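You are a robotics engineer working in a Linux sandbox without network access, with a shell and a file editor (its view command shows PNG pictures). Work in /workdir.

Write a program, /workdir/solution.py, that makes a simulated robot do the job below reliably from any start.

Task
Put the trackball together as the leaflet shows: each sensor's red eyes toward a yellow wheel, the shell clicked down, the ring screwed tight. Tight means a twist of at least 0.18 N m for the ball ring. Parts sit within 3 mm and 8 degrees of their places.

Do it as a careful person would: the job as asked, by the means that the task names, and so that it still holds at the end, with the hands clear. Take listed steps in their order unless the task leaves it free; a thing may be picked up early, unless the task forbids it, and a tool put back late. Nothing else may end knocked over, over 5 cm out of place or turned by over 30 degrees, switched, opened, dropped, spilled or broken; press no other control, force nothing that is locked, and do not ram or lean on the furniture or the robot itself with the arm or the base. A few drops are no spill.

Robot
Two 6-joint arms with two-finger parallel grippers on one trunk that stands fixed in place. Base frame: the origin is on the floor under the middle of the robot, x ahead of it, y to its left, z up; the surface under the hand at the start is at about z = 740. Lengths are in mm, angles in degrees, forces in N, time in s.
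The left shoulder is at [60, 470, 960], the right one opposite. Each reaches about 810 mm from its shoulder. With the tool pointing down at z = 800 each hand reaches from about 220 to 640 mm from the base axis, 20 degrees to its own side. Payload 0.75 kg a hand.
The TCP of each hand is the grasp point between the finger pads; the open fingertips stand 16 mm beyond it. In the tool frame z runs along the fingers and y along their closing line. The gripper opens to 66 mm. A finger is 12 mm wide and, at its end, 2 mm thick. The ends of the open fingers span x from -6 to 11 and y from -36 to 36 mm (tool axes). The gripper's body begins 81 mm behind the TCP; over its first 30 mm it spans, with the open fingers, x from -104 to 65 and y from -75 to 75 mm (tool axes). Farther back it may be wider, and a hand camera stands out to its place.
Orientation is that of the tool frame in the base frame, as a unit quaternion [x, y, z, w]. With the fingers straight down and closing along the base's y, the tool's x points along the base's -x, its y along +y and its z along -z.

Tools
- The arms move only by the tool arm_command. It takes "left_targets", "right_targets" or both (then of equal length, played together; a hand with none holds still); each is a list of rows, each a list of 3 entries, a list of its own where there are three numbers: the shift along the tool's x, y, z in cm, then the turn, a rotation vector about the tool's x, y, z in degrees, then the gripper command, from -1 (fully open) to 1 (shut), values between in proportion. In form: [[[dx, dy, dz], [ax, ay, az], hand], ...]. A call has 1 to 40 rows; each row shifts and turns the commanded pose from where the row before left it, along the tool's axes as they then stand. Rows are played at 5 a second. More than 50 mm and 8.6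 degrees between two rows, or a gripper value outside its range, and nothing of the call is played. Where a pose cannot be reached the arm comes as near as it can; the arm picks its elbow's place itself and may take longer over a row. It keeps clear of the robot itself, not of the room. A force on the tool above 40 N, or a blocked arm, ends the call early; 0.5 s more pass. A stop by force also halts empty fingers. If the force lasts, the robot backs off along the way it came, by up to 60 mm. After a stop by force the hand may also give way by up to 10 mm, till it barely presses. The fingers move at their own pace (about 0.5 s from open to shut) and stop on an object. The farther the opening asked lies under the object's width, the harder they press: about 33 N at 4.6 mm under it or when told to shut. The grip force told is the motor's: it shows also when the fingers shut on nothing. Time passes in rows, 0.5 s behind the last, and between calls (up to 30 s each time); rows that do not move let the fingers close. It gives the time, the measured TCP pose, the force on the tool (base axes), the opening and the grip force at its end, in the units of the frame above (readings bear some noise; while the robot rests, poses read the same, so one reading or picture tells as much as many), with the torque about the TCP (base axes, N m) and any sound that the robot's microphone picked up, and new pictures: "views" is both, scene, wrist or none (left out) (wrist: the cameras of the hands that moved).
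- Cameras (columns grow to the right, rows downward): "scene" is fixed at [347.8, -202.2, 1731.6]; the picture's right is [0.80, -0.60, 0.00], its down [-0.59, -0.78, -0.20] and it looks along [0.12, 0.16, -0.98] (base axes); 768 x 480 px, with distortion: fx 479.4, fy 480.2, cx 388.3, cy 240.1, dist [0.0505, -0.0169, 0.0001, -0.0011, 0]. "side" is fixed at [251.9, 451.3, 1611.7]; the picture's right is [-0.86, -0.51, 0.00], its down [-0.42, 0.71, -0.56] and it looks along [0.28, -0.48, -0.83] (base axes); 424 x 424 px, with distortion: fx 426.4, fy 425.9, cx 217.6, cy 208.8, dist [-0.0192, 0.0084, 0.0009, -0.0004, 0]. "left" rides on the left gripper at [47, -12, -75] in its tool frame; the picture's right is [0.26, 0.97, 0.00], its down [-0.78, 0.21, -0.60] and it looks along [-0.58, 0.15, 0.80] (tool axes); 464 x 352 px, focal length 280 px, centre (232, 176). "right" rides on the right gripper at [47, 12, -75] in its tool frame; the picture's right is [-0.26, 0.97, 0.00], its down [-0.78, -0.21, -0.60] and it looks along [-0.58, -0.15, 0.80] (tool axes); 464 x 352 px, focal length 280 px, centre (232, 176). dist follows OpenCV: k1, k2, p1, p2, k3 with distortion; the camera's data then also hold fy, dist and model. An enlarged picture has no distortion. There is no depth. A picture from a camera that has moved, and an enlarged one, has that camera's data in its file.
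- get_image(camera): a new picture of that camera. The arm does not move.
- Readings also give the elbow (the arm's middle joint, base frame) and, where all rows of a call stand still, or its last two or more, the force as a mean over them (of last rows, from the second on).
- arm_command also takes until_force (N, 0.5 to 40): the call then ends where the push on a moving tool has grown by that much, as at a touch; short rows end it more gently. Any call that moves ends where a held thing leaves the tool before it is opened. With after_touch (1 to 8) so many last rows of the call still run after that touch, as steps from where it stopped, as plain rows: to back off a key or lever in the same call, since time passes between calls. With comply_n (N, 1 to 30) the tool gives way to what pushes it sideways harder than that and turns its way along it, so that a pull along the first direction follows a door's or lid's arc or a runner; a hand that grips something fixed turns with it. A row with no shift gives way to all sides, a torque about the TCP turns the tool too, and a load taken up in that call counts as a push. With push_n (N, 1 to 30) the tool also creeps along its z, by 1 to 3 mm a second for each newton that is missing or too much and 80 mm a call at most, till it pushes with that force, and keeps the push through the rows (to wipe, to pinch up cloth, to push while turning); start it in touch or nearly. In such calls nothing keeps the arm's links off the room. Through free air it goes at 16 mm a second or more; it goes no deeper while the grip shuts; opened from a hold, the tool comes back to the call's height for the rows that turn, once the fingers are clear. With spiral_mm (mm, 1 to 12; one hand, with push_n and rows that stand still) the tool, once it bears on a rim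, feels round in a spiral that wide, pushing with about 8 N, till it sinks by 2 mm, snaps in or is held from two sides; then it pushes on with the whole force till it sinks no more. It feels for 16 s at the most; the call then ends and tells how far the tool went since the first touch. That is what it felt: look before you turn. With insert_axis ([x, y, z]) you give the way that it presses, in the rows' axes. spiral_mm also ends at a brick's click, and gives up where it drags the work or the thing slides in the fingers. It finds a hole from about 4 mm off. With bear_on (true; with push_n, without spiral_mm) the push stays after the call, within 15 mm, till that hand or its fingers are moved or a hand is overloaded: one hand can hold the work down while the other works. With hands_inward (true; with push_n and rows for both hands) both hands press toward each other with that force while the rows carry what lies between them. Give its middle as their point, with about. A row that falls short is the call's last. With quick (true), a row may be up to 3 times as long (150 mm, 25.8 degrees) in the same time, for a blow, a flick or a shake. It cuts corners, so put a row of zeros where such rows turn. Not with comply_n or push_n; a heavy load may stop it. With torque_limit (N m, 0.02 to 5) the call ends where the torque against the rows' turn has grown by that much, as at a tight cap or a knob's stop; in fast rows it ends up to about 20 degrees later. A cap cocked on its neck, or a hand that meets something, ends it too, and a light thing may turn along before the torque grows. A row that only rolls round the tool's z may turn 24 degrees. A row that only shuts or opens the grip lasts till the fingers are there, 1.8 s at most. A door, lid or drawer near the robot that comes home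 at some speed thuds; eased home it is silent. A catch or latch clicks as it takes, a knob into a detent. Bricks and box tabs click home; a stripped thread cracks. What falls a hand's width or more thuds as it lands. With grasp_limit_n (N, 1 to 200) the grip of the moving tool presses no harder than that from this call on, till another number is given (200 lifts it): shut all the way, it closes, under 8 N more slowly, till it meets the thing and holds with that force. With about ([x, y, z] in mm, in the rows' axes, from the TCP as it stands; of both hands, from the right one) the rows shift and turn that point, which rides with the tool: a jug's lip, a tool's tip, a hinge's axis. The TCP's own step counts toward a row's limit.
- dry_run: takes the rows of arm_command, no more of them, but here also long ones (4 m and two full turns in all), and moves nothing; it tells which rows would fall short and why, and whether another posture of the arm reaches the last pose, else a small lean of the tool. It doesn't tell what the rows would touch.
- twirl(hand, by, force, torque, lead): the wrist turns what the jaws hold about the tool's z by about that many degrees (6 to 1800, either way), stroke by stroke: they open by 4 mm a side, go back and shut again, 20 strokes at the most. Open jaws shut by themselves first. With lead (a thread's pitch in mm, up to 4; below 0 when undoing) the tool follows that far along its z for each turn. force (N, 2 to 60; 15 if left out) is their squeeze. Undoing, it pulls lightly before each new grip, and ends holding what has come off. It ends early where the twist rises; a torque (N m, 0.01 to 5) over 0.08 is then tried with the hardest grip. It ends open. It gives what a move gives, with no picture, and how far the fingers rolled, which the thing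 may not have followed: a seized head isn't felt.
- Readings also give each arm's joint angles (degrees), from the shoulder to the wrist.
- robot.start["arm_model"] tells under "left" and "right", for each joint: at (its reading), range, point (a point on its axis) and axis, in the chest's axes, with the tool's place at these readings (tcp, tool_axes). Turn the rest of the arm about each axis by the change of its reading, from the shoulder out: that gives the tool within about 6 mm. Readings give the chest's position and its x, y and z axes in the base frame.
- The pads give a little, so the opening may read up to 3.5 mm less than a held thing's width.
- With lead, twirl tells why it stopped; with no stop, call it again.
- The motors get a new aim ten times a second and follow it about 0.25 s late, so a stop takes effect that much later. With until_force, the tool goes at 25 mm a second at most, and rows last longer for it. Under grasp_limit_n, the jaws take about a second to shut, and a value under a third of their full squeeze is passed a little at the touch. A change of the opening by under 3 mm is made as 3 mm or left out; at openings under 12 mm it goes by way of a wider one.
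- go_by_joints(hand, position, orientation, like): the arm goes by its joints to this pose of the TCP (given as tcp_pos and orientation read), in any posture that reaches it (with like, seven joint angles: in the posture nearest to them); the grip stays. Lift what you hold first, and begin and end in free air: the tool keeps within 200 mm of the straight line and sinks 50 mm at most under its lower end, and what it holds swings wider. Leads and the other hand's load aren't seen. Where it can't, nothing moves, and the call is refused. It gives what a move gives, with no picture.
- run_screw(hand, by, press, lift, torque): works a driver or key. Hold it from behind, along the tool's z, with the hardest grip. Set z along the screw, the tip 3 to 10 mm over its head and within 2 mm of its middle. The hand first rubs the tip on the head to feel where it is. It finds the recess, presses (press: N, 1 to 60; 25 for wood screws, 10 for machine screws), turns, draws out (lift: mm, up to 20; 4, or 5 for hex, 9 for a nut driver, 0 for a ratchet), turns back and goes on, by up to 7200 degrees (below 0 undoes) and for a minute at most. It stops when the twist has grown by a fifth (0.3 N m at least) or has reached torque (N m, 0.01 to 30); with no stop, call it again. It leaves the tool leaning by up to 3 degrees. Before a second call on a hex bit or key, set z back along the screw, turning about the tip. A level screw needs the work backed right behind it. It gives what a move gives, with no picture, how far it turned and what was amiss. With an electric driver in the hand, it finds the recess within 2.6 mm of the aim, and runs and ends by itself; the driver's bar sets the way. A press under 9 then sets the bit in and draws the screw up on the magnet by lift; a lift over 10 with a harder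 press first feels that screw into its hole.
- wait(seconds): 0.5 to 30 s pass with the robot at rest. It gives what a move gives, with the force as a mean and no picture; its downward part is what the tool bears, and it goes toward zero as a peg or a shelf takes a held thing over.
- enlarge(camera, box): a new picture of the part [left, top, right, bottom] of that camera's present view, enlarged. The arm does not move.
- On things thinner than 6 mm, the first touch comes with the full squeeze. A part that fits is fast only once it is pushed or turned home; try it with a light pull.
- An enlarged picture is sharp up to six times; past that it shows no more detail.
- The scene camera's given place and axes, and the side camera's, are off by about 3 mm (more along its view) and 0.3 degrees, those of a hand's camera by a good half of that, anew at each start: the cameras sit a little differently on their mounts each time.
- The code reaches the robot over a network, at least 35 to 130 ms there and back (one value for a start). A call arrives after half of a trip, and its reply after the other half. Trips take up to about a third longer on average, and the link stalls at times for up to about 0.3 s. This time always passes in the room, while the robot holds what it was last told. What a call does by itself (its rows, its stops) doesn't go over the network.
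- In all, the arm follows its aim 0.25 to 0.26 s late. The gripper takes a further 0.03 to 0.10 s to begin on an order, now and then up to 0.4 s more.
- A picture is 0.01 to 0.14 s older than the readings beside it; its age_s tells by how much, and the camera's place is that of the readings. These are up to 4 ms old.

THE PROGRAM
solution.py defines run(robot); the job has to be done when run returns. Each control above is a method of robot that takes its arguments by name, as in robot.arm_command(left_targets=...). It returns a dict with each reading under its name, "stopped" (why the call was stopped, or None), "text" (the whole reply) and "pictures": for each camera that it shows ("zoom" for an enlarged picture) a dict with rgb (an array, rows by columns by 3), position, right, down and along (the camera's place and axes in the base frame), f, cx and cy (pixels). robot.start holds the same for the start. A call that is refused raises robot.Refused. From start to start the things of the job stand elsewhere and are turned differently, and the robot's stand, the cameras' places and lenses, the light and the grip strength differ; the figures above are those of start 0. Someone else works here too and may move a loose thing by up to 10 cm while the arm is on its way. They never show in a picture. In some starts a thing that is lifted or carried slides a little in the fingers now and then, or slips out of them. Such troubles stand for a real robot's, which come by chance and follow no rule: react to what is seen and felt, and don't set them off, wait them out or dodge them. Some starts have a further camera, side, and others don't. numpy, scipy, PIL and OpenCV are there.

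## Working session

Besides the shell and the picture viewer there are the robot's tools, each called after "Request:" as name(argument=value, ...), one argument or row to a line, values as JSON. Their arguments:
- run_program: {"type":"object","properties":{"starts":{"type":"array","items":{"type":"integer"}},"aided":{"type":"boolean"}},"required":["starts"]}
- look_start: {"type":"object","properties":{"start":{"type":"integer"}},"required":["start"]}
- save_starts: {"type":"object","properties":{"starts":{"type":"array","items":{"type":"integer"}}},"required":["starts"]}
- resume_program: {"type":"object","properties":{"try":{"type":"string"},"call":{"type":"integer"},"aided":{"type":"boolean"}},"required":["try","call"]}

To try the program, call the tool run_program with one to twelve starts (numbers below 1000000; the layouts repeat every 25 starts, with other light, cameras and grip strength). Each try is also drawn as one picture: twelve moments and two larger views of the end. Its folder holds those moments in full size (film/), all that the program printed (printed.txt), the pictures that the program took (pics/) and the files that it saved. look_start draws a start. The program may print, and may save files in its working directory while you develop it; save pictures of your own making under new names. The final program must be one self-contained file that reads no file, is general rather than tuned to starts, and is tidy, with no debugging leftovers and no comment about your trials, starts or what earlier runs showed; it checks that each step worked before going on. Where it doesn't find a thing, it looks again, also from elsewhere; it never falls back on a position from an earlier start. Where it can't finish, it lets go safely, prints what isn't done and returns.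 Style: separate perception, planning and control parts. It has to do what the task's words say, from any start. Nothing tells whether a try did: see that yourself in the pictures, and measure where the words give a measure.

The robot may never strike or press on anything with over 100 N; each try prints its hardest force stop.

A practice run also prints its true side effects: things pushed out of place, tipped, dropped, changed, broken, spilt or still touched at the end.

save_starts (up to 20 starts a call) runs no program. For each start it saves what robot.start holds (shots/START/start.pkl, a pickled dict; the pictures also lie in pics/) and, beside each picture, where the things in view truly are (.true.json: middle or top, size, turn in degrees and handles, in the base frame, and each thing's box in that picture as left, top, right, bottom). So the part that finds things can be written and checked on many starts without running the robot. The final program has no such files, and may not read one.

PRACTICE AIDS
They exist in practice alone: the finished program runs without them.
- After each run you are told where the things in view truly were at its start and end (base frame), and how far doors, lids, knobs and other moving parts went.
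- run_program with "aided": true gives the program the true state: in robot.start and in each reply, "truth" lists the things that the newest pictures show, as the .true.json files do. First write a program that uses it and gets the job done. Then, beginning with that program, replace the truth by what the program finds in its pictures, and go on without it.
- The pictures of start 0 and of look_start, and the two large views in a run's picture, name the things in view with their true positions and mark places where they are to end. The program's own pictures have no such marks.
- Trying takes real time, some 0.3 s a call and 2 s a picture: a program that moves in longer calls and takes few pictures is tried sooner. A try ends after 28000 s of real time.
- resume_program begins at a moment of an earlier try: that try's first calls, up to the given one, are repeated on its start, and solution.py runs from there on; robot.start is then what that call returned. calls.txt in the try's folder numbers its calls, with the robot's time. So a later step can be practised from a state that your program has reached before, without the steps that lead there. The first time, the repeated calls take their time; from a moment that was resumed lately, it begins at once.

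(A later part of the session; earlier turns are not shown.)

```bash
cd /workdir; cat src/70_job.py
```

```text
# ----------------------------------------------------------------------------- control: the job

MOST_STEPS, MOST_SETBACKS = 80, 14
TRIAL_OFFSETS = [(0, 0), (0, 0), (0.9, 0), (-0.9, 0), (0, 0.9), (0, -0.9)]
STROKE = 160.0
TWIST = 0.28


class Job:
    """Does whatever the state of the bench calls for next, and looks afresh after every setback."""

    def __init__(self, robot):
        self.robot, self.bench = robot, Bench()
        self.arms = [Arm(robot, "left"), Arm(robot, "right")]
        self.working = self.arms[0]
        self.bound_for = None
        self.failed_grips = []

    def run(self):
        setbacks, unsure = 0, True
        for _ in range(MOST_STEPS):
            try:
                if unsure:
                    self.regroup()
                unsure = False
                self.advance()
            except Setback as setback:
                print(f"Setback: {setback}.")
                setbacks, unsure = setbacks + 1, True
            if self.bench.tight or setbacks >= MOST_SETBACKS:
                break

    def advance(self):
        bench = self.bench
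        seat = bench.empty[0] if bench.empty else None
        loaded = next((arm for arm in self.arms if arm.load), None)
        covering_shells = [shell for shell in bench.loose(SHELL) if bench.covers_base(shell)]
        if loaded and (self.bound_for is None or self.bound_for is not seat):
            self.lay_down(loaded)
        elif covering_shells:
            self.fetch(covering_shells, None)
        elif not bench.shell.filled and np.linalg.norm((bench.neck - WORK_SPOT)[:2]) > 45:
            self.drag_base()
        elif loaded:
            self.seat_load(loaded, seat)
        elif seat is None:
            self.tighten()
        elif seat.doubtful:
            self.check_seat(seat)
        elif seat is bench.shell and not bench.inspected:
            self.inspect()
        elif bench.loose(seat.shape):
            self.fetch(bench.loose(seat.shape), seat)
        else:
            self.search_base(seat)

    # --- getting clear and looking

    def regroup(self):
        """Get both arms out of the way and see where everything is."""
        for arm in self.arms:
            if not arm.calibrated and not arm.load and arm.hand[2, 3] > TRANSIT:
                arm.calibrated = calibrate_mount(arm)
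            self.withdraw(arm)
            arm.doubt_errors()
        if self.bound_for is self.bench.shell:
            self.bound_for = None
        self.survey()

    def withdraw(self, arm):
        if arm.load and not arm.handling.holds(arm.opening):
            arm.load = None
        if not arm.load and arm.asked == 0:
            arm.let_go(min(arm.opening + 10, FULL_OPENING))
        arm.go_home()

    def engage(self, arm):
        """Make room for this arm to work."""
        if arm is not self.working:
            self.working.park()
            self.working = arm

    def survey(self):
        found, held = [], [arm.load for arm in self.arms if arm.load]
        for camera in ("scene", "side"):
            wanted = self.bench.wanted(found, held)
            if (wanted or not found) and camera in self.robot.start["pictures"]:
                things = things_on(Map(table_views(self.robot, camera)))
                found += [thing for thing in things if not found or thing.shape in wanted and is_new(thing, found)]
                log('survey', camera, ' '.join('%s(%.0f %.0f %.0f;%.0f)' % (name_of(t.shape)[:7], *t.place, heading(t.frame[:3, 0])) for t in things))  #dev
        self.bench.renew(found)
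        if self.bench.base is None:
            raise Setback("the base is not to be seen")

    def in_sight(self, arm, *without):
        """All that may hide something from the hand's camera."""
        return own_fingers(arm) + ([arm.carried.body] if arm.load else []) + self.bench.bodies(*without)

    def see_base(self, arm):
        """Find the base, or the shell on it, with the hand's camera, and learn the arm's errors by it."""
        bench, seen = self.bench, None
        shape, offset = (SHELL, SHELL_SEAT) if bench.shell.filled else (BASE, np.eye(4))
        mark, others = Thing(shape, bench.base.frame @ offset), self.in_sight(arm, bench.base, bench.shell)
        if arm.oriented:
            seen = locate(view_of(arm, mark, 6), shape, rough_guesses(mark), others, 12)
        if seen is None:
            guesses = [level(mark.frame) @ lie for lie in turned(either_way(4, 8, 12, 16))]
            seen = locate(view_of(arm, mark, 25), shape, guesses, others, 30, swing=not arm.oriented)
        if seen is None:
            raise Setback("the base is not where it was")
        known = level(seen if arm.oriented else mark.frame)
        known[2, 3] = TABLE + offset[2, 3]
        doubt = (99, 99, 0.6, 0.25, 0.25, 99) if arm.oriented else (4, 4, 0.6, 0.25, 0.25, 0.6)
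        bench.base.frame, arm.oriented = arm.learn_errors(seen, known, doubt) @ inv(offset), True
        log('   base', fmt(bench.base.frame), arm.zero_error)  #dev

    def see_holder(self, arm, part):
        """Learn the arm's errors by the holder that the part lies on or near, if any."""
        for holder in [thing for shape in HOLDERS for thing in self.bench.loose(shape)]:
            if holder.shape.clearance(apply(inv(holder.frame), [part.place]))[0] < 40:
                seen = locate(view_of(arm, holder, 10), holder.shape, [holder.frame], self.in_sight(arm, holder), 16, swing=True)
                if seen is not None:
                    known = flat(*holder.place[:2], TABLE, heading(holder.frame[:3, 0]))
                    holder.frame = arm.learn_errors(seen, known, (2, 2, 0.8, 0.4, 0.4, 1.0))

    def see_part(self, arm, part, first):
        if first and part.shape is not SHELL:
            self.see_holder(arm, part)
        guesses, radius = (rough_guesses(part), 18) if first else ([part.frame], 6)
        seen = locate(view_of(arm, part, radius + 4), part.shape, guesses, self.in_sight(arm, part), radius)
        if seen is None:
            raise Setback(f"the {KINDS[part.shape][0]} is not where it was")
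        part.frame = seen

    def see_load(self, arm):
        """Find how the load sits in the fingers; if it isn't seen, it is taken to sit as before."""
        for swivels, radius in (((0,), 5), (either_way(10, 20, 30), 12)):
            guesses = [arm.hand @ pose(rotation=turn(Y * swivel)) @ arm.load.frame for swivel in swivels]
            seen = locate(view_of(arm, arm.carried, radius + 3), arm.load.shape, guesses, own_fingers(arm), radius)
            if seen is not None:
                arm.load.frame = inv(arm.hand) @ seen
                return

    def see_seat(self, arm, seat):
        """Where the part that belongs in a seat is, if it is seen in or near it."""
        part, others = self.bench.part_in(seat), self.in_sight(arm, seat)
        view = view_of(arm, part, 10)
        seen = locate(view, seat.shape, [part.frame], others, 4, least_score=0.6)
        if seen is None or not self.bench.is_seated(seat, seen):
            seen = locate(view, seat.shape, rough_guesses(part), others, 12)
        return seen

    def look_over_base(self, arm, hand=None):
        self.engage(arm)
        arm.asked = arm.asked if arm.load else FULL_OPENING
        arm.travel(pose(self.bench.neck + (-10, 0, 75), DOWN) if hand is None else hand)
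        self.see_base(arm)

    def check_seat(self, seat):
        """Look at a seat from where its part shows best."""
        arm, part = self.working, self.bench.part_in(seat)
        glimpse = plan_glimpse(arm, part)
        self.look_over_base(arm, glimpse and shifted(part.frame @ glimpse.offset, 35 * Z))
        self.bench.account_for(seat, self.see_seat(arm, seat))

    def search_base(self, seat):
        """Seek a part that is nowhere on the table in its seat, then anywhere on the base."""
        bench, arm = self.bench, self.working
        self.check_seat(seat)
        for spin in (0, 70, -70):
            if seat.filled or bench.loose(seat.shape):
                return
            self.look_over_base(arm, pose(bench.neck + 90 * Z, turn(Z * spin) @ DOWN))
            seen = find_on(view_of(arm, bench.base, 15), seat.shape, bench.base, self.in_sight(arm))
            if seen is not None:
                bench.account_for(seat, seen)
                return
        raise Setback(f"no {KINDS[seat.shape][0]} is to be seen")

    def inspect(self):
        """Check, before the shell hides them, that all inner parts are still in their seats."""
        bench, arm = self.bench, self.working
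        self.look_over_base(arm)
        for seat in bench.inner:
            seen = self.see_seat(arm, seat)
            seat.filled = seen is not None and bench.is_seated(seat, seen)
            seat.doubtful = not seat.filled
        bench.inspected = True

    # --- taking and putting

    def take(self, pick, look, replan):
        """Approach a thing, looking at it on the way, and close the fingers on it; returns the grip that was used."""
        arm, thing = pick.arm, pick.thing
        self.engage(arm)
        hand, arm.asked = thing.frame @ pick.offset, pick.opening
        arm.travel(above(hand, max(40, TABLE + 60 - hand[2, 3])))
        look(True)
        now = arm.hand
        pick = replan(lambda hand: self.dislike(hand) + 0.15 * gap(now, hand)[1])
        if pick is None:
            raise Setback(f"there is no room to take the {KINDS[thing.shape][0]}")
        log('pick', name_of(thing.shape), arm.side, fmt(thing.frame), 'cost %.0f' % pick.cost, 'w', pick.handling.width, pick.opening, 'prog', pick.progress, 'tilt %.0f' % angle((thing.frame @ pick.offset)[:3, 2], -Z))  #dev
        arm.asked = pick.opening
        arm.travel(above(thing.frame @ pick.offset, pick.handling.clear + 8))
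        look(False)
        hand = thing.frame @ pick.offset
        arm.settle(above(hand, pick.handling.clear), 0.8)
        if arm.sink(hand, (hand - above(hand, 1))[:3, 3]) < 3.0:
            log('   at', rel(hand, arm.hand))  #dev
            arm.grip(0)
        log('   width', arm.opening)  #dev
        if arm.asked > 0 or not pick.handling.holds(arm.opening):
            self.failed_grips.append(hand)
            raise Setback(f"the grip on the {KINDS[thing.shape][0]} failed")
        return pick

    def dislike(self, hand):
        return sum(40.0 for distance, twist in (gap(hand, failed) for failed in self.failed_grips) if distance < 12 and twist < 15)

    def drag_base(self):
        """Slide the base to where both arms reach all of it from straight above."""
        bench, lane = self.bench, plan_lane(self.bench)
        free_arms = [arm for arm in self.arms if not arm.load]
        if in_the_way(bench, lane) and len(free_arms) == 2:
            self.fetch(in_the_way(bench, lane), None)
            return
        pick = cheapest(plan_drag(arm, bench, lane, self.dislike) for arm in free_arms)
        if pick is None:
            raise Setback("the base is out of reach")
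        arm = pick.arm
        pick = self.take(pick, lambda first: self.see_base(arm), lambda dislike: plan_drag(arm, bench, lane, dislike))
        start = arm.hand
        arm.haul([shifted(start, shift) for shift in lane[:int(pick.progress * (len(lane) - 1)) + 1]], 5.0)
        bench.base.frame = shifted(bench.base.frame, (arm.hand - start)[:3, 3] * [1, 1, 0])
        arm.let_go(pick.opening)
        arm.glide(arm.reachable(above(arm.hand, 35)), 4.0)
        self.see_base(arm)

    def fetch(self, parts, seat):
        """Pick up the handiest of these parts, for a seat or (with no seat) to put it aside."""
        bench = self.bench
        pick = cheapest(plan_fetch(arm, part, bench, seat, self.dislike) for arm in self.arms for part in parts)
        pick = pick or cheapest(plan_glimpse(arm, part) for arm in self.arms for part in parts)
        if pick is None:
            raise Setback(f"the {KINDS[parts[0].shape][0]} is out of reach")
        arm, part = pick.arm, pick.thing
        if seat is bench.shell:
            self.sight_for_shell(arm, pick.grip)
        elif not arm.oriented and not bench.covers_base(part):
            self.look_over_base(arm)
        pick = self.take(pick, lambda first: self.see_part(arm, part, first),
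                         lambda dislike: plan_fetch(arm, part, bench, seat, dislike))
        bench.things.remove(part)
        arm.load, arm.handling = Thing(part.shape, inv(pick.grip)), pick.handling
        self.bound_for = seat if pick.progress else None
        lifted = above(arm.hand, 32)
        arm.glide(lifted, 3.5)
        if gap(arm.hand, lifted)[0] > 12:
            arm.glide(above(lifted, -32), 3.5)
            arm.load = None
            raise Setback(f"the {KINDS[part.shape][0]} does not come free")
        self.see_load(arm)

    def sight_for_shell(self, arm, grip):
        """See the base from where the hand will put the shell on it; the shell will hide it then."""
        self.engage(arm)
        for height in (50, 20):
            arm.travel(shifted(self.bench.part_in(self.bench.shell).frame @ grip, Z * height))
            self.see_base(arm)

    def stance_at(self, arm, seat, keenness):
        stance = plan_seating(arm, self.bench.part_in(seat), inv(arm.load.frame), self.bench.bodies(), keenness=keenness)
        if stance is None:
            self.bound_for = None
            raise Setback(f"the {KINDS[seat.shape][0]} cannot be seated as it is held")
        return stance

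    def seat_load(self, arm, seat):
        bench, handling = self.bench, HANDLINGS[seat.shape]
        log('seat', name_of(seat.shape), arm.side)  #dev
        self.engage(arm)
        arm.travel(shifted(self.stance_at(arm, seat, 0.02).hand, Z * 36))
        if seat is not bench.shell:
            self.see_base(arm)
        bench.inspected = bench.inspected and seat not in bench.inner
        for offset in TRIAL_OFFSETS:
            arm.travel(shifted(self.stance_at(arm, seat, 0.3).hand, Z * (handling.entry + 5)))
            if seat is not bench.shell:
                self.see_base(arm)
            self.see_load(arm)
            stance = self.stance_at(arm, seat, 0.3)
            hand = shifted(stance.hand, bench.part_in(seat).frame[:3, :2] @ offset)
            arm.settle(shifted(hand, Z * handling.entry), 0.5)
            arm.sounds = ""
            arm.sink(shifted(hand, -Z * (0 if handling.drop else 3)))
            log('   down', rel(bench.part_in(seat).frame, arm.carried.frame))  #dev
            if arm.hand[2, 3] - hand[2, 3] < 3.2:
                break
        else:
            bench.inspected = False
            raise Setback(f"the {KINDS[seat.shape][0]} does not go into its seat")
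        if seat is bench.shell:
            self.press_shell(arm)
        seat.doubtful = not seat.filled
        arm.let_go(stance.opening)
        arm.glide(arm.reachable(above(arm.hand, 25)), 3.0)
        self.see_base(arm)
        if seat.doubtful:
            seen = self.see_seat(arm, seat)
            if seen is None:
                raise Setback(f"the {KINDS[seat.shape][0]} is not seen in its seat")
            bench.account_for(seat, seen)

    def press_shell(self, arm):
        """Press harder and harder until the shell is heard to snap in."""
        hand = arm.hand
        try:
            for force in range(6, 23, 2):
                if "snap" not in arm.sounds:
                    arm.lean(hand, -force * Z, 2)
                    log('      press', force, rel(hand, arm.hand), arm.force)  #dev
        finally:
            if "snap" in arm.sounds:
                self.bench.shell.filled, arm.load = True, None
        if "snap" not in arm.sounds:
            self.bench.inspected = False
            arm.relax()
            raise Setback("the shell does not snap in")

    def lay_down(self, arm):
        """Put the load on a free spot of the table."""
        self.engage(arm)
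        stance = plan_laying_down(arm, self.bench)
        if stance is None:
            raise Setback("there is no room to put a part down")
        log('lay down', name_of(arm.load.shape), fmt(stance.hand))  #dev
        arm.travel(shifted(stance.hand, Z * 14))
        arm.sink(shifted(stance.hand, -Z * 12))
        self.bench.things.append(arm.carried)
        arm.let_go(stance.opening)
        arm.glide(arm.reachable(above(arm.hand, 25)), 4.0)

    # --- screwing the ring

    def tighten(self):
        """Turn the ring, stroke by stroke, until the wrist feels the twist that is asked for with some to spare."""
        bench = self.bench
        over_neck = pose(bench.neck + 42 * Z, DOWN)
        arm = min(self.arms, key=lambda arm: np.linalg.norm(arm.chain.wrist(over_neck)) - 60 * (arm is self.working))
        self.look_over_base(arm)
        height = self.ring_height(arm)
        for stroke in range(5):
            arm.roll(-STROKE - 6 - arm.rolled, 24)
            idle = arm.idle_twist()
            grip = plan_screw_grip(arm, bench, height + 4)
            arm.settle(shifted(grip, 8 * Z), 0.8)
            if arm.sink(grip) < 3.0:
                arm.grip(0)
            log('stroke', stroke, 'idle %.2f' % idle, 'height %.1f' % height, 'width', arm.opening)  #dev
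            if not HANDLINGS[RING].holds(arm.opening):
                raise Setback("the grip on the ring failed")
            tight = self.screw(arm, idle + TWIST)
            arm.let_go(FULL_OPENING)
            arm.glide(shifted(arm.hand, 22 * Z), 4.0)
            self.see_base(arm)
            height = self.ring_height(arm)
            if tight and height < RING_SEAT[2, 3] - RING_TRAVEL + 1.3:
                bench.tight = True
                return
        raise Setback("the ring does not get tight")

    def ring_height(self, arm):
        """How high the ring sits on the neck."""
        bench, seen = self.bench, self.see_seat(arm, self.bench.ring)
        if seen is None or not bench.is_seated(bench.ring, seen):
            bench.ring.filled, bench.ring.doubtful = False, True
            raise Setback("the ring is not on the neck")
        return (inv(bench.base.frame) @ seen)[2, 3]

    def screw(self, arm, twist):
        """One stroke, in steps that get shorter as the twist rises; returns whether it was reached."""
        arm.lean(arm.hand, -4 * Z)
        step, arm.sounds = 1.5, ""
        while arm.rolled < STROKE - 10 and arm.twist < twist:
            step = np.clip((twist - arm.twist) / 0.02, 2, min(2 * step, 14))
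            arm.roll(step, 7)
            log('      roll %.1f j6 %.1f twist %.2f' % (step, arm.rolled, arm.twist), arm.force)  #dev
            if "pop" in arm.sounds:
                arm.sounds = ""
                self.press_shell(arm)
                return False
        return arm.twist >= twist

    # --- the end

    def leave(self):
        """Put down whatever is held and get both hands clear."""
        for arm in sorted(self.arms, key=lambda arm: arm is not self.working):
            for step in (self.withdraw, self.unload, Arm.park):
                try:
                    step(arm)
                except Setback as setback:
                    print(f"Setback: {setback}.")

    def unload(self, arm):
        if arm.load:
            self.lay_down(arm)

    def report(self):
        undone = [f"the {KINDS[seat.shape][0]} is not fitted" for seat in self.bench.empty]
        undone += [] if self.bench.tight else ["the ring is not tight"]
        print("Not done: " + "; ".join(undone) + "." if undone else "The trackball is assembled.")


def run(robot):
    job = Job(robot)
    try:
        job.run()
    finally:
        job.leave()
        job.report()
```

```bash
cd /workdir; cat src/60_arm.py; cat cs.py; cat ts2.py
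```

```text
# ----------------------------------------------------------------------------- control: one arm

SLACK = np.array([0.31, 0.66, 0.42, 0.07, 0.08, 0.23])
AIM_SCATTER = np.array([0.11, 0.16, 0.23, 0.13, 0.22, 0.19])
STIFFNESS = np.radians([45.0, 150.0, 170.0, 10.0, 37.0, 10.0]) * 1000
ZERO_SPREAD = np.array([0.7, 0.7, 1.0, 1.5, 2.0, 2.0])
ZERO_DRIFT = np.array([0.1, 0.15, 0.15, 0.3, 0.3, 0.3])
FULL_OPENING = 66.0
TRANSIT = TABLE + 105
NO_FORCE = np.zeros(3)


class Setback(Exception):
    """A step did not go as planned; the job looks again and retries."""


class Arm:
    """Moves the point between the fingertips, making up for the joints' friction, sag and zero errors."""

    def __init__(self, robot, side):
        start = robot.start
        self.robot, self.side, self.sign = robot, side, 1 if side == "left" else -1
        chest = pose(start["chest position"], Rotation.from_matrix(np.array(start["chest axes"]).T).as_matrix())
        self.chain = Chain(start["arm_model"][side], chest)
        self.home = pose((120, 230 * self.sign, 950), DOWN)
        self.zero_error, self.zero_spread = np.zeros(6), np.diag(ZERO_SPREAD ** 2)
        self.sag = np.array([0.0, 0.32, -0.55, 0.0, -0.08, 0.0])
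        self.sag_spread = np.square([0.03, 0.15, 0.15, 0.04, 0.05, 0.05])
        self.sounds = ""
        self.take(start)
        self.aim, self.learnt_at, self.asked = self.hand, self.joints, FULL_OPENING
        lens = apply(inv(self.hand), start["pictures"][side]["position"])
        self.mount = pose(lens, turn(Z * -15 * self.sign) @ turn(Y * -36.65) @ turn(Z * 90))
        self.calibrated = self.oriented = False
        self.load = self.handling = None

    def take(self, reply):
        def read(name):
            return np.array(reply[f"{self.side}_{name}"], float)

        reading = pose(read("tcp_pos"), Rotation.from_quat(read("orientation")).as_matrix()) @ TIP
        rough = read("joint angles")[JOINTS]
        exact = self.chain.inverse(reading, rough)
        self.joints = rough if exact is None else exact
        self.opening, self.twist = float(read("gripper_width")), -read("wrist_torque") @ reading[:3, 2]
        self.sounds += "".join(line for line in reply["text"].splitlines() if line.startswith("heard"))
        self.force = read("ft_force")
        CLOCK[0] = reply["time_s"]  #dev
        if "heard" in reply["text"]: log('   SOUND', [l for l in reply['text'].splitlines() if 'heard' in l][:2])  #dev

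    def call(self, control, **arguments):
        try:
            reply = control(**arguments)
        except self.robot.Refused as refusal:
            raise Setback(f"a move of the {self.side} arm was refused: {refusal}") from refusal
        self.take(reply)
        if reply["stopped"]:
            self.aim = self.chain.forward(self.joints)
            raise Setback(f"the {self.side} arm was {reply['stopped']}")
        if "out of reach" in reply["text"]:
            log(reply["text"])  #dev
            self.aim = self.aim_for(self.joints)
            raise Setback(f"the {self.side} arm fell short")

    @property
    def hand(self):
        return self.chain.forward(self.joints + self.zero_error)

    @property
    def rolled(self):
        """The last joint's angle, counted about the tool's z."""
        return self.joints[5] * self.chain.roll_sign

    @property
    def carried(self):
        """The load where it is now."""
        return Thing(self.load.shape, self.hand @ self.load.frame)

    def learn_errors(self, seen, known, doubt):
        """Revise the joints' zero errors by a thing seen at one pose and known, within doubt, to be at another.

        Returns the seen pose as the revised hand has it.
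        """
        held = inv(self.hand) @ seen
        drift = ZERO_DRIFT * min(1.0, 0.15 + np.abs(self.joints - self.learnt_at).max() / 40)
        self.zero_spread += np.diag(drift ** 2)
        _, points, axes = self.chain.links(self.joints + self.zero_error)
        effect = np.r_[np.radians(np.cross(axes, seen[:3, 3] - points)).T, axes.T]
        miss = np.r_[known[:3, 3] - seen[:3, 3], turn_of(known[:3, :3] @ seen[:3, :3].T)]
        gain = self.zero_spread @ effect.T @ np.linalg.inv(effect @ self.zero_spread @ effect.T + np.diag(np.square(doubt)))
        self.zero_error = self.zero_error + gain @ miss
        self.zero_spread -= gain @ effect @ self.zero_spread
        self.learnt_at = self.joints
        return self.hand @ held

    def doubt_errors(self):
        self.zero_spread, self.oriented = np.diag(ZERO_SPREAD ** 2), False

    def send(self, steps):
        """Play (shift, turn) steps of the TCP, rounded as the robot rounds them, and keep track of the aim."""
        grip = float(np.clip(1 - 2 * self.asked / FULL_OPENING, -1, 1))
        for first in range(0, len(steps), 40):
            rows = []
            for shift, spin in steps[first:first + 40]:
                self.aim = stepped(self.aim, shift, spin)
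                rows.append([(shift / 10).round(2).tolist(), spin.tolist(), grip])
            self.call(self.robot.arm_command, **{f"{self.side}_targets": rows})

    def play(self, aims):
        here, steps = self.aim, []
        for aim in aims:
            distance, twist = gap(here @ inv(TIP), aim @ inv(TIP))
            for left in range(int(max(distance / 45, twist / 8.3)) + 1, 0, -1):
                change = TIP @ inv(here) @ blend(here, aim, 1 / left) @ inv(TIP)
                steps.append((change[:3, 3].round(1), turn_of(change[:3, :3]).round(1)))
                here = stepped(here, *steps[-1])
        self.send(steps)

    def aim_for(self, readings, way=0.0, force=NO_FORCE):
        """The aim that holds the joints at these readings while they go that way and the hand exerts that force."""
        tool, jacobian = self.chain.jacobian(readings)
        lever = np.linalg.norm((apply(tool, -110 * Z) - self.chain.points[1])[:2])
        lead = way * SLACK + jacobian[:3].T @ force * np.degrees(1) / STIFFNESS
        return self.chain.forward(readings + self.sag + lead - 0.00315 * lever * np.eye(6)[1])

    def follow(self, *legs, force=NO_FORCE, onward=None):
        """Run through legs of true joint angles; returns how far each joint ends short, and whether it moved.

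        On the last leg the joints take up their slack toward the change of angles that is to follow, if one is given.
        """
        here, aims, moved = self.joints, [], False
        for leg in legs:
            readings = np.array(leg) - self.zero_error
            ways = np.clip(np.diff(np.r_[[here], readings], axis=0) * len(leg) / 0.06, -1, 1)
            moved |= np.abs(ways[-1]) > 0.9
            if leg is legs[-1] and onward is not None:
                ways[:] = np.clip(onward / 0.08, -1, 1)
            aims += [self.aim_for(joints, way, force) for joints, way in zip([here, *readings], [ways[0], *ways])]
            aims.append(aims[-1])
            self.sag_spread += (AIM_SCATTER / 3) ** 2 * min(1.0, 0.1 + np.abs(readings[-1] - here).max() / 40)
            here = readings[-1]
        self.play(aims)
        return here - self.joints, moved

    def follow_freely(self, *legs, onward=None):
        """Follow legs through free air, and learn the joints' sag from where they end."""
        short, moved = self.follow(*legs, onward=onward)
        gain = moved * self.sag_spread / (self.sag_spread + AIM_SCATTER ** 2)
        self.sag += gain * np.clip(short, -1.0, 1.0)
        self.sag_spread *= 1 - gain

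    def line(self, start, end, step):
        """True joint angles along a straight line, easing in and out."""
        distance, twist = gap(start, end)
        leg = [self.joints + self.zero_error]
        for share in eased(int(max(distance / step, twist / 4)) + 1, 0.5):
            leg.append(self.chain.inverse(blend(start, end, share), leg[-1]))
            if leg[-1] is None:
                raise Setback(f"the {self.side} arm cannot reach")
        return leg[1:]

    def glide(self, target, step=6.0):
        self.follow_freely(self.line(self.hand, target, step))

    def reachable(self, target):
        hand = self.chain.leaning(target)
        if hand is None:
            raise Setback(f"the {self.side} arm cannot reach")
        return hand

    def raised(self, hand):
        return self.reachable(shifted(hand, Z * max(0.0, TRANSIT - hand[2, 3])))

    def rise(self):
        if self.hand[2, 3] < TRANSIT - 8:
            self.glide(self.raised(self.hand), 9.0)

    def swing(self, target):
        """Go by the joints, at a height between those of both ends."""
        start, end = self.joints + self.zero_error, self.chain.reach(target)
        distance, twist = gap(self.hand, target)
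        leg = []
        for share in eased(int(max(distance / 26, twist / 4.7, *np.abs(end - start) / (4, 4, 4, 4, 4, 5))) + 2, 0.7):
            joints = start + (end - start) * share
            hand = self.chain.forward(joints)
            hand[2, 3] = self.hand[2, 3] + (target[2, 3] - self.hand[2, 3]) * share
            levelled = self.chain.inverse(hand, joints)
            leg.append(joints if levelled is None else levelled)
        self.follow_freely(leg)

    def travel(self, target):
        """Go to a pose in free air; unless it is near, go up, across and down."""
        target = self.reachable(target)
        far = np.linalg.norm((target - self.hand)[:2, 3]) > 35
        if far or np.abs(self.chain.reach(target) - self.joints).max() > 40:
            self.rise()
            self.swing(self.raised(target))
        if gap(self.hand, target)[0] > 4 or not far:
            self.glide(target, 8.0)

    def park(self):
        if gap(self.hand, self.home)[0] > 40:
            self.rise()
            self.swing(self.home)

    def go_home(self):
        """Park by the robot's own joint move, which also makes the aim known."""
        if self.hand[2, 3] < TRANSIT + 55:
            self.park()
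        joints = self.chain.reach(self.home)
        aim = self.aim_for(joints - self.zero_error)
        tcp = aim @ inv(TIP)
        self.call(self.robot.go_by_joints, hand=self.side, position=tcp[:3, 3].tolist(), like=np.insert(joints, 2, 0.0).tolist(),
                  orientation=Rotation.from_matrix(tcp[:3, :3]).as_quat().tolist())
        self.aim = aim

    def settle(self, target, within, way=-Z):
        """Come onto the target along the way that leads on from it, until the hand is that near to it sideways."""
        over = shifted(target, -2.5 * way)
        for attempt in range(12):
            last = self.line(over, target, 3.0)
            onward = self.line(target, shifted(target, 12 * way), 12.0)[-1] - last[-1]
            self.follow_freely(self.line(self.hand, over, 3.0), last, onward=onward)
            miss = np.abs(self.hand[:3, 3] - target[:3, 3])
            if max(*miss[:2], miss[2] - 1.0) < within * (1 + max(0, attempt - 4) / 4):
                log('   settled', attempt + 1, rel(target, self.hand))  #dev
                return
        raise Setback(f"the {self.side} hand does not come to rest at its place")

    def nudge(self, shift):
        """Shift the aim slowly without turning it, which the arm does most truly."""
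        count = int(np.ceil(np.linalg.norm(shift) / 0.9))
        self.play([shifted(self.aim, shift * (k + 1) / count) for k in range(count)])

    def sink(self, target, way=-Z):
        """Go that way until the hand is level with the target or held up; returns how far it is short."""
        lag = 0.0
        while True:
            short = (target - self.hand)[:3, 3] @ way
            if short < 0.6 or lag > (5.5 if self.force[2] > 5.5 else 10):
                return short
            step = np.clip(short, 1.0, 4.0)
            self.nudge(way * step)
            lag += step - (short - (target - self.hand)[:3, 3] @ way)
            log('      sink', rel(target, self.hand), 'lag %.1f' % lag, self.force)  #dev

    def lean(self, hand, force, rows=3):
        """Aim so far beyond the given pose that the soft joints press with this force there."""
        readings = self.chain.inverse(hand, self.joints + self.zero_error) - self.zero_error
        way = np.clip(self.chain.jacobian(readings)[1][:3].T @ force * np.degrees(10) / STIFFNESS, -1, 1)
        aim = self.aim_for(readings, way, force)
        self.play([blend(self.aim, aim, min(1.0, (k + 1) / rows)) for k in range(rows + 1)])

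    def relax(self):
        self.lean(self.hand, NO_FORCE, 2)

    def haul(self, path, friction):
        """Drag what the fingers hold through these poses, making up for its friction and for what the hand lags."""
        lag = np.zeros(3)
        for target in path:
            way = unit((target - self.hand)[:3, 3] * [1, 1, 0])
            self.follow(self.line(self.hand, target, 5.0), force=friction * way + lag)
            lag += 0.08 * (target - self.hand)[:3, 3] * [1, 1, 0]
            log('      haul', (target - self.hand)[:3, 3], lag, self.force, self.opening)  #dev
            if np.linalg.norm(lag) > 8:
                raise Setback("the base does not slide")
        self.relax()

    def roll(self, degrees, pace):
        """Turn the last joint alone, by at most pace degrees a row."""
        count = max(1, int(np.ceil(abs(degrees) / pace)))
        self.send([(np.zeros(3), Z * round(degrees / count, 1))] * count)

    def idle_twist(self):
        """What the twist reads while the empty hand rolls on by a few degrees."""
        readings = []
        for _ in range(3):
            self.roll(2, 2)
            readings.append(self.twist)
        return np.mean(readings)

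    def grip(self, opening):
        self.asked = opening
        self.play([self.aim] * 3)

    def let_go(self, opening):
        self.relax()
        self.load = None
        self.grip(opening)


def stepped(aim, shift, spin):
    return aim @ inv(TIP) @ pose(shift, turn(spin)) @ TIP


def eased(count, ease):
    """Shares of a way, from just after 0 to 1, closer together at both ends."""
    shares = (np.arange(count) + 1) / count
    return shares - ease * np.sin(2 * np.pi * shares) / (2 * np.pi)
from vs import *
PADS=[(-6.4,7.4),(-4.6,5.6),(4.1,7.2),(-1.7,2.5),(8.8,2.5),(-9.0,-1.4),(-9.7,-4.4),(4.2,-3.3),(-0.8,-6.0),(-3.2,-7.4),(1.6,-7.4),(5.8,-8.6),(9.5,-5.1)]
TAN=(200,170,110)
def cone(x,h,c,r,col): return Solid([(x,*p) for p in circle(r,8,22.5)+c]+[(x+h,*c)],col)
def make(P):
    S=[block((-P['t'],P['t']),(-12,12),(-12,12),GREEN),block((P['t'],P['x']),(-P['y'],P['y']),(P['z0'],P['z1']),BLACK)]
    S+=[cone(P['x'],P['eh'],(s*P['ey'],P['ez']),P['er'],RED) for s in SIDES]
    return S+[cone(s*P['t'],s*.02,(P['y%d'%k],P['z_%d'%k]),P['r'],TAN) for k in range(13) for s in SIDES]
P=dict(t=.8,x=4.7,y=5.95,z0=5.2,z1=11.6,eh=.4,ey=3.02,ez=7.9,er=1.7,r=.55)
for k,(y,z) in enumerate(PADS): P['y%d'%k]=y; P['z_%d'%k]=z
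if __name__=='__main__':
    R=pickle.load(open('ts.pkl','rb')); S=Shape(make(P),.4); G=[]; S0=SENSOR
    for x in R:
        if x[2]<0.7: continue
        v,sh,g,o,fit,radius,_=load_see(*x[0][:2]); best=None
        for l in range(-8,9,2):
          for d in (-2,0,2):
            F=x[6]@pose(Z*12)@pose(rotation=turn(Y*l))@pose(-Z*12); F=shifted(F,d*unit(F[:3,3]-v.frame[:3,3]))
            f=fit_shapes([(v,S)],F,o,(4,3),(3,3,3,3,3,3),900)
            if best is None or f.score>best.score: best=f
        G.append(dict(views=[v],frame=best.frame,others=o,s=best.score,x=x))
        if len(G)>=36: break
    print(np.round(sorted(g['s'] for g in G),2))
    G=[g for g in G if g['s']>.68]
    Q=refine(make,P,[k for k in P],G,rounds=(4,3,3),spacing=.4)
    pickle.dump(Q,open('cs.pkl','wb')); S=Shape(make(Q),.4)
    ims=[draw(g['views'][0],[(S,g['frame'])],g['others'],k=1.2,gain=1.5) for g in G[::len(G)//6][:6]]
    cv2.imwrite('v/see.jpg',np.vstack([np.hstack(ims[:3]),np.hstack(ims[3:])]))
from vs import *
ALL=pickle.load(open('sensor_looks.pkl','rb'))
def loc(view,guesses,others,radius,tilt,mode):
    slack=(0.6*radius,)*3+(tilt,tilt,3+0.4*radius)
    fits=board_matches(view,guesses,others,radius,slack)
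    if mode>=1:
        b=max(fits,key=lambda f:f.score); ray=unit(b.frame[:3,3]-view.frame[:3,3])
        fits+=[fit_shapes([(view,SENSOR)],shifted(b.frame,ray*d),others,(3,3,3),(2,2,2,2,2,2)) for d in (-3,-1.5,0,1.5,3)]
    return max(fits,key=lambda f:f.score)
L=[a for a in ALL if a[2]=='r5' and a[1]<75]
D={a:load_see(*a[:2]) for a in L}
for mode in (0,1):
    prev=None; diffs=[]; ys=[]; sc=[]
    for a in L:
        v,sh,g,o,fit,radius,_=D[a]
        if (a[0][-3:],a[1]) in (('103',58),('103',66),('103',69),('103',72),('108',47)): continue
        G=[g[0]@pose(Z*8)@pose(rotation=turn(Y*l))@pose(-Z*8) for l in range(-30,31,2)]
        f=loc(v,G,o,radius,3,mode); H=inv(o[0][1])@f.frame; p=apply(H,(0,0,-12)); ys.append(apply(H,(0,0,6))[1]); sc.append(f.score)
        if prev and prev[0][0]==a[0] and a[1]-prev[0][1] in (2,3,4): diffs.append(p-prev[1]); 
        if mode and prev and prev[0][0]==a[0] and a[1]-prev[0][1] in (2,3,4) and abs(diffs[-1][0])>.6: print(a[0][-3:],prev[0][1],a[1],diffs[-1],round(f.score,2),round(prev[2],2))
        prev=(a,p,f.score)
    diffs=np.array(diffs); print(mode,len(diffs),'median abs',np.median(np.abs(diffs),0),'rms',np.sqrt((diffs**2).mean(0)),'y',np.mean(ys).round(2),np.std(ys).round(2),'score',np.mean(sc).round(3))
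```

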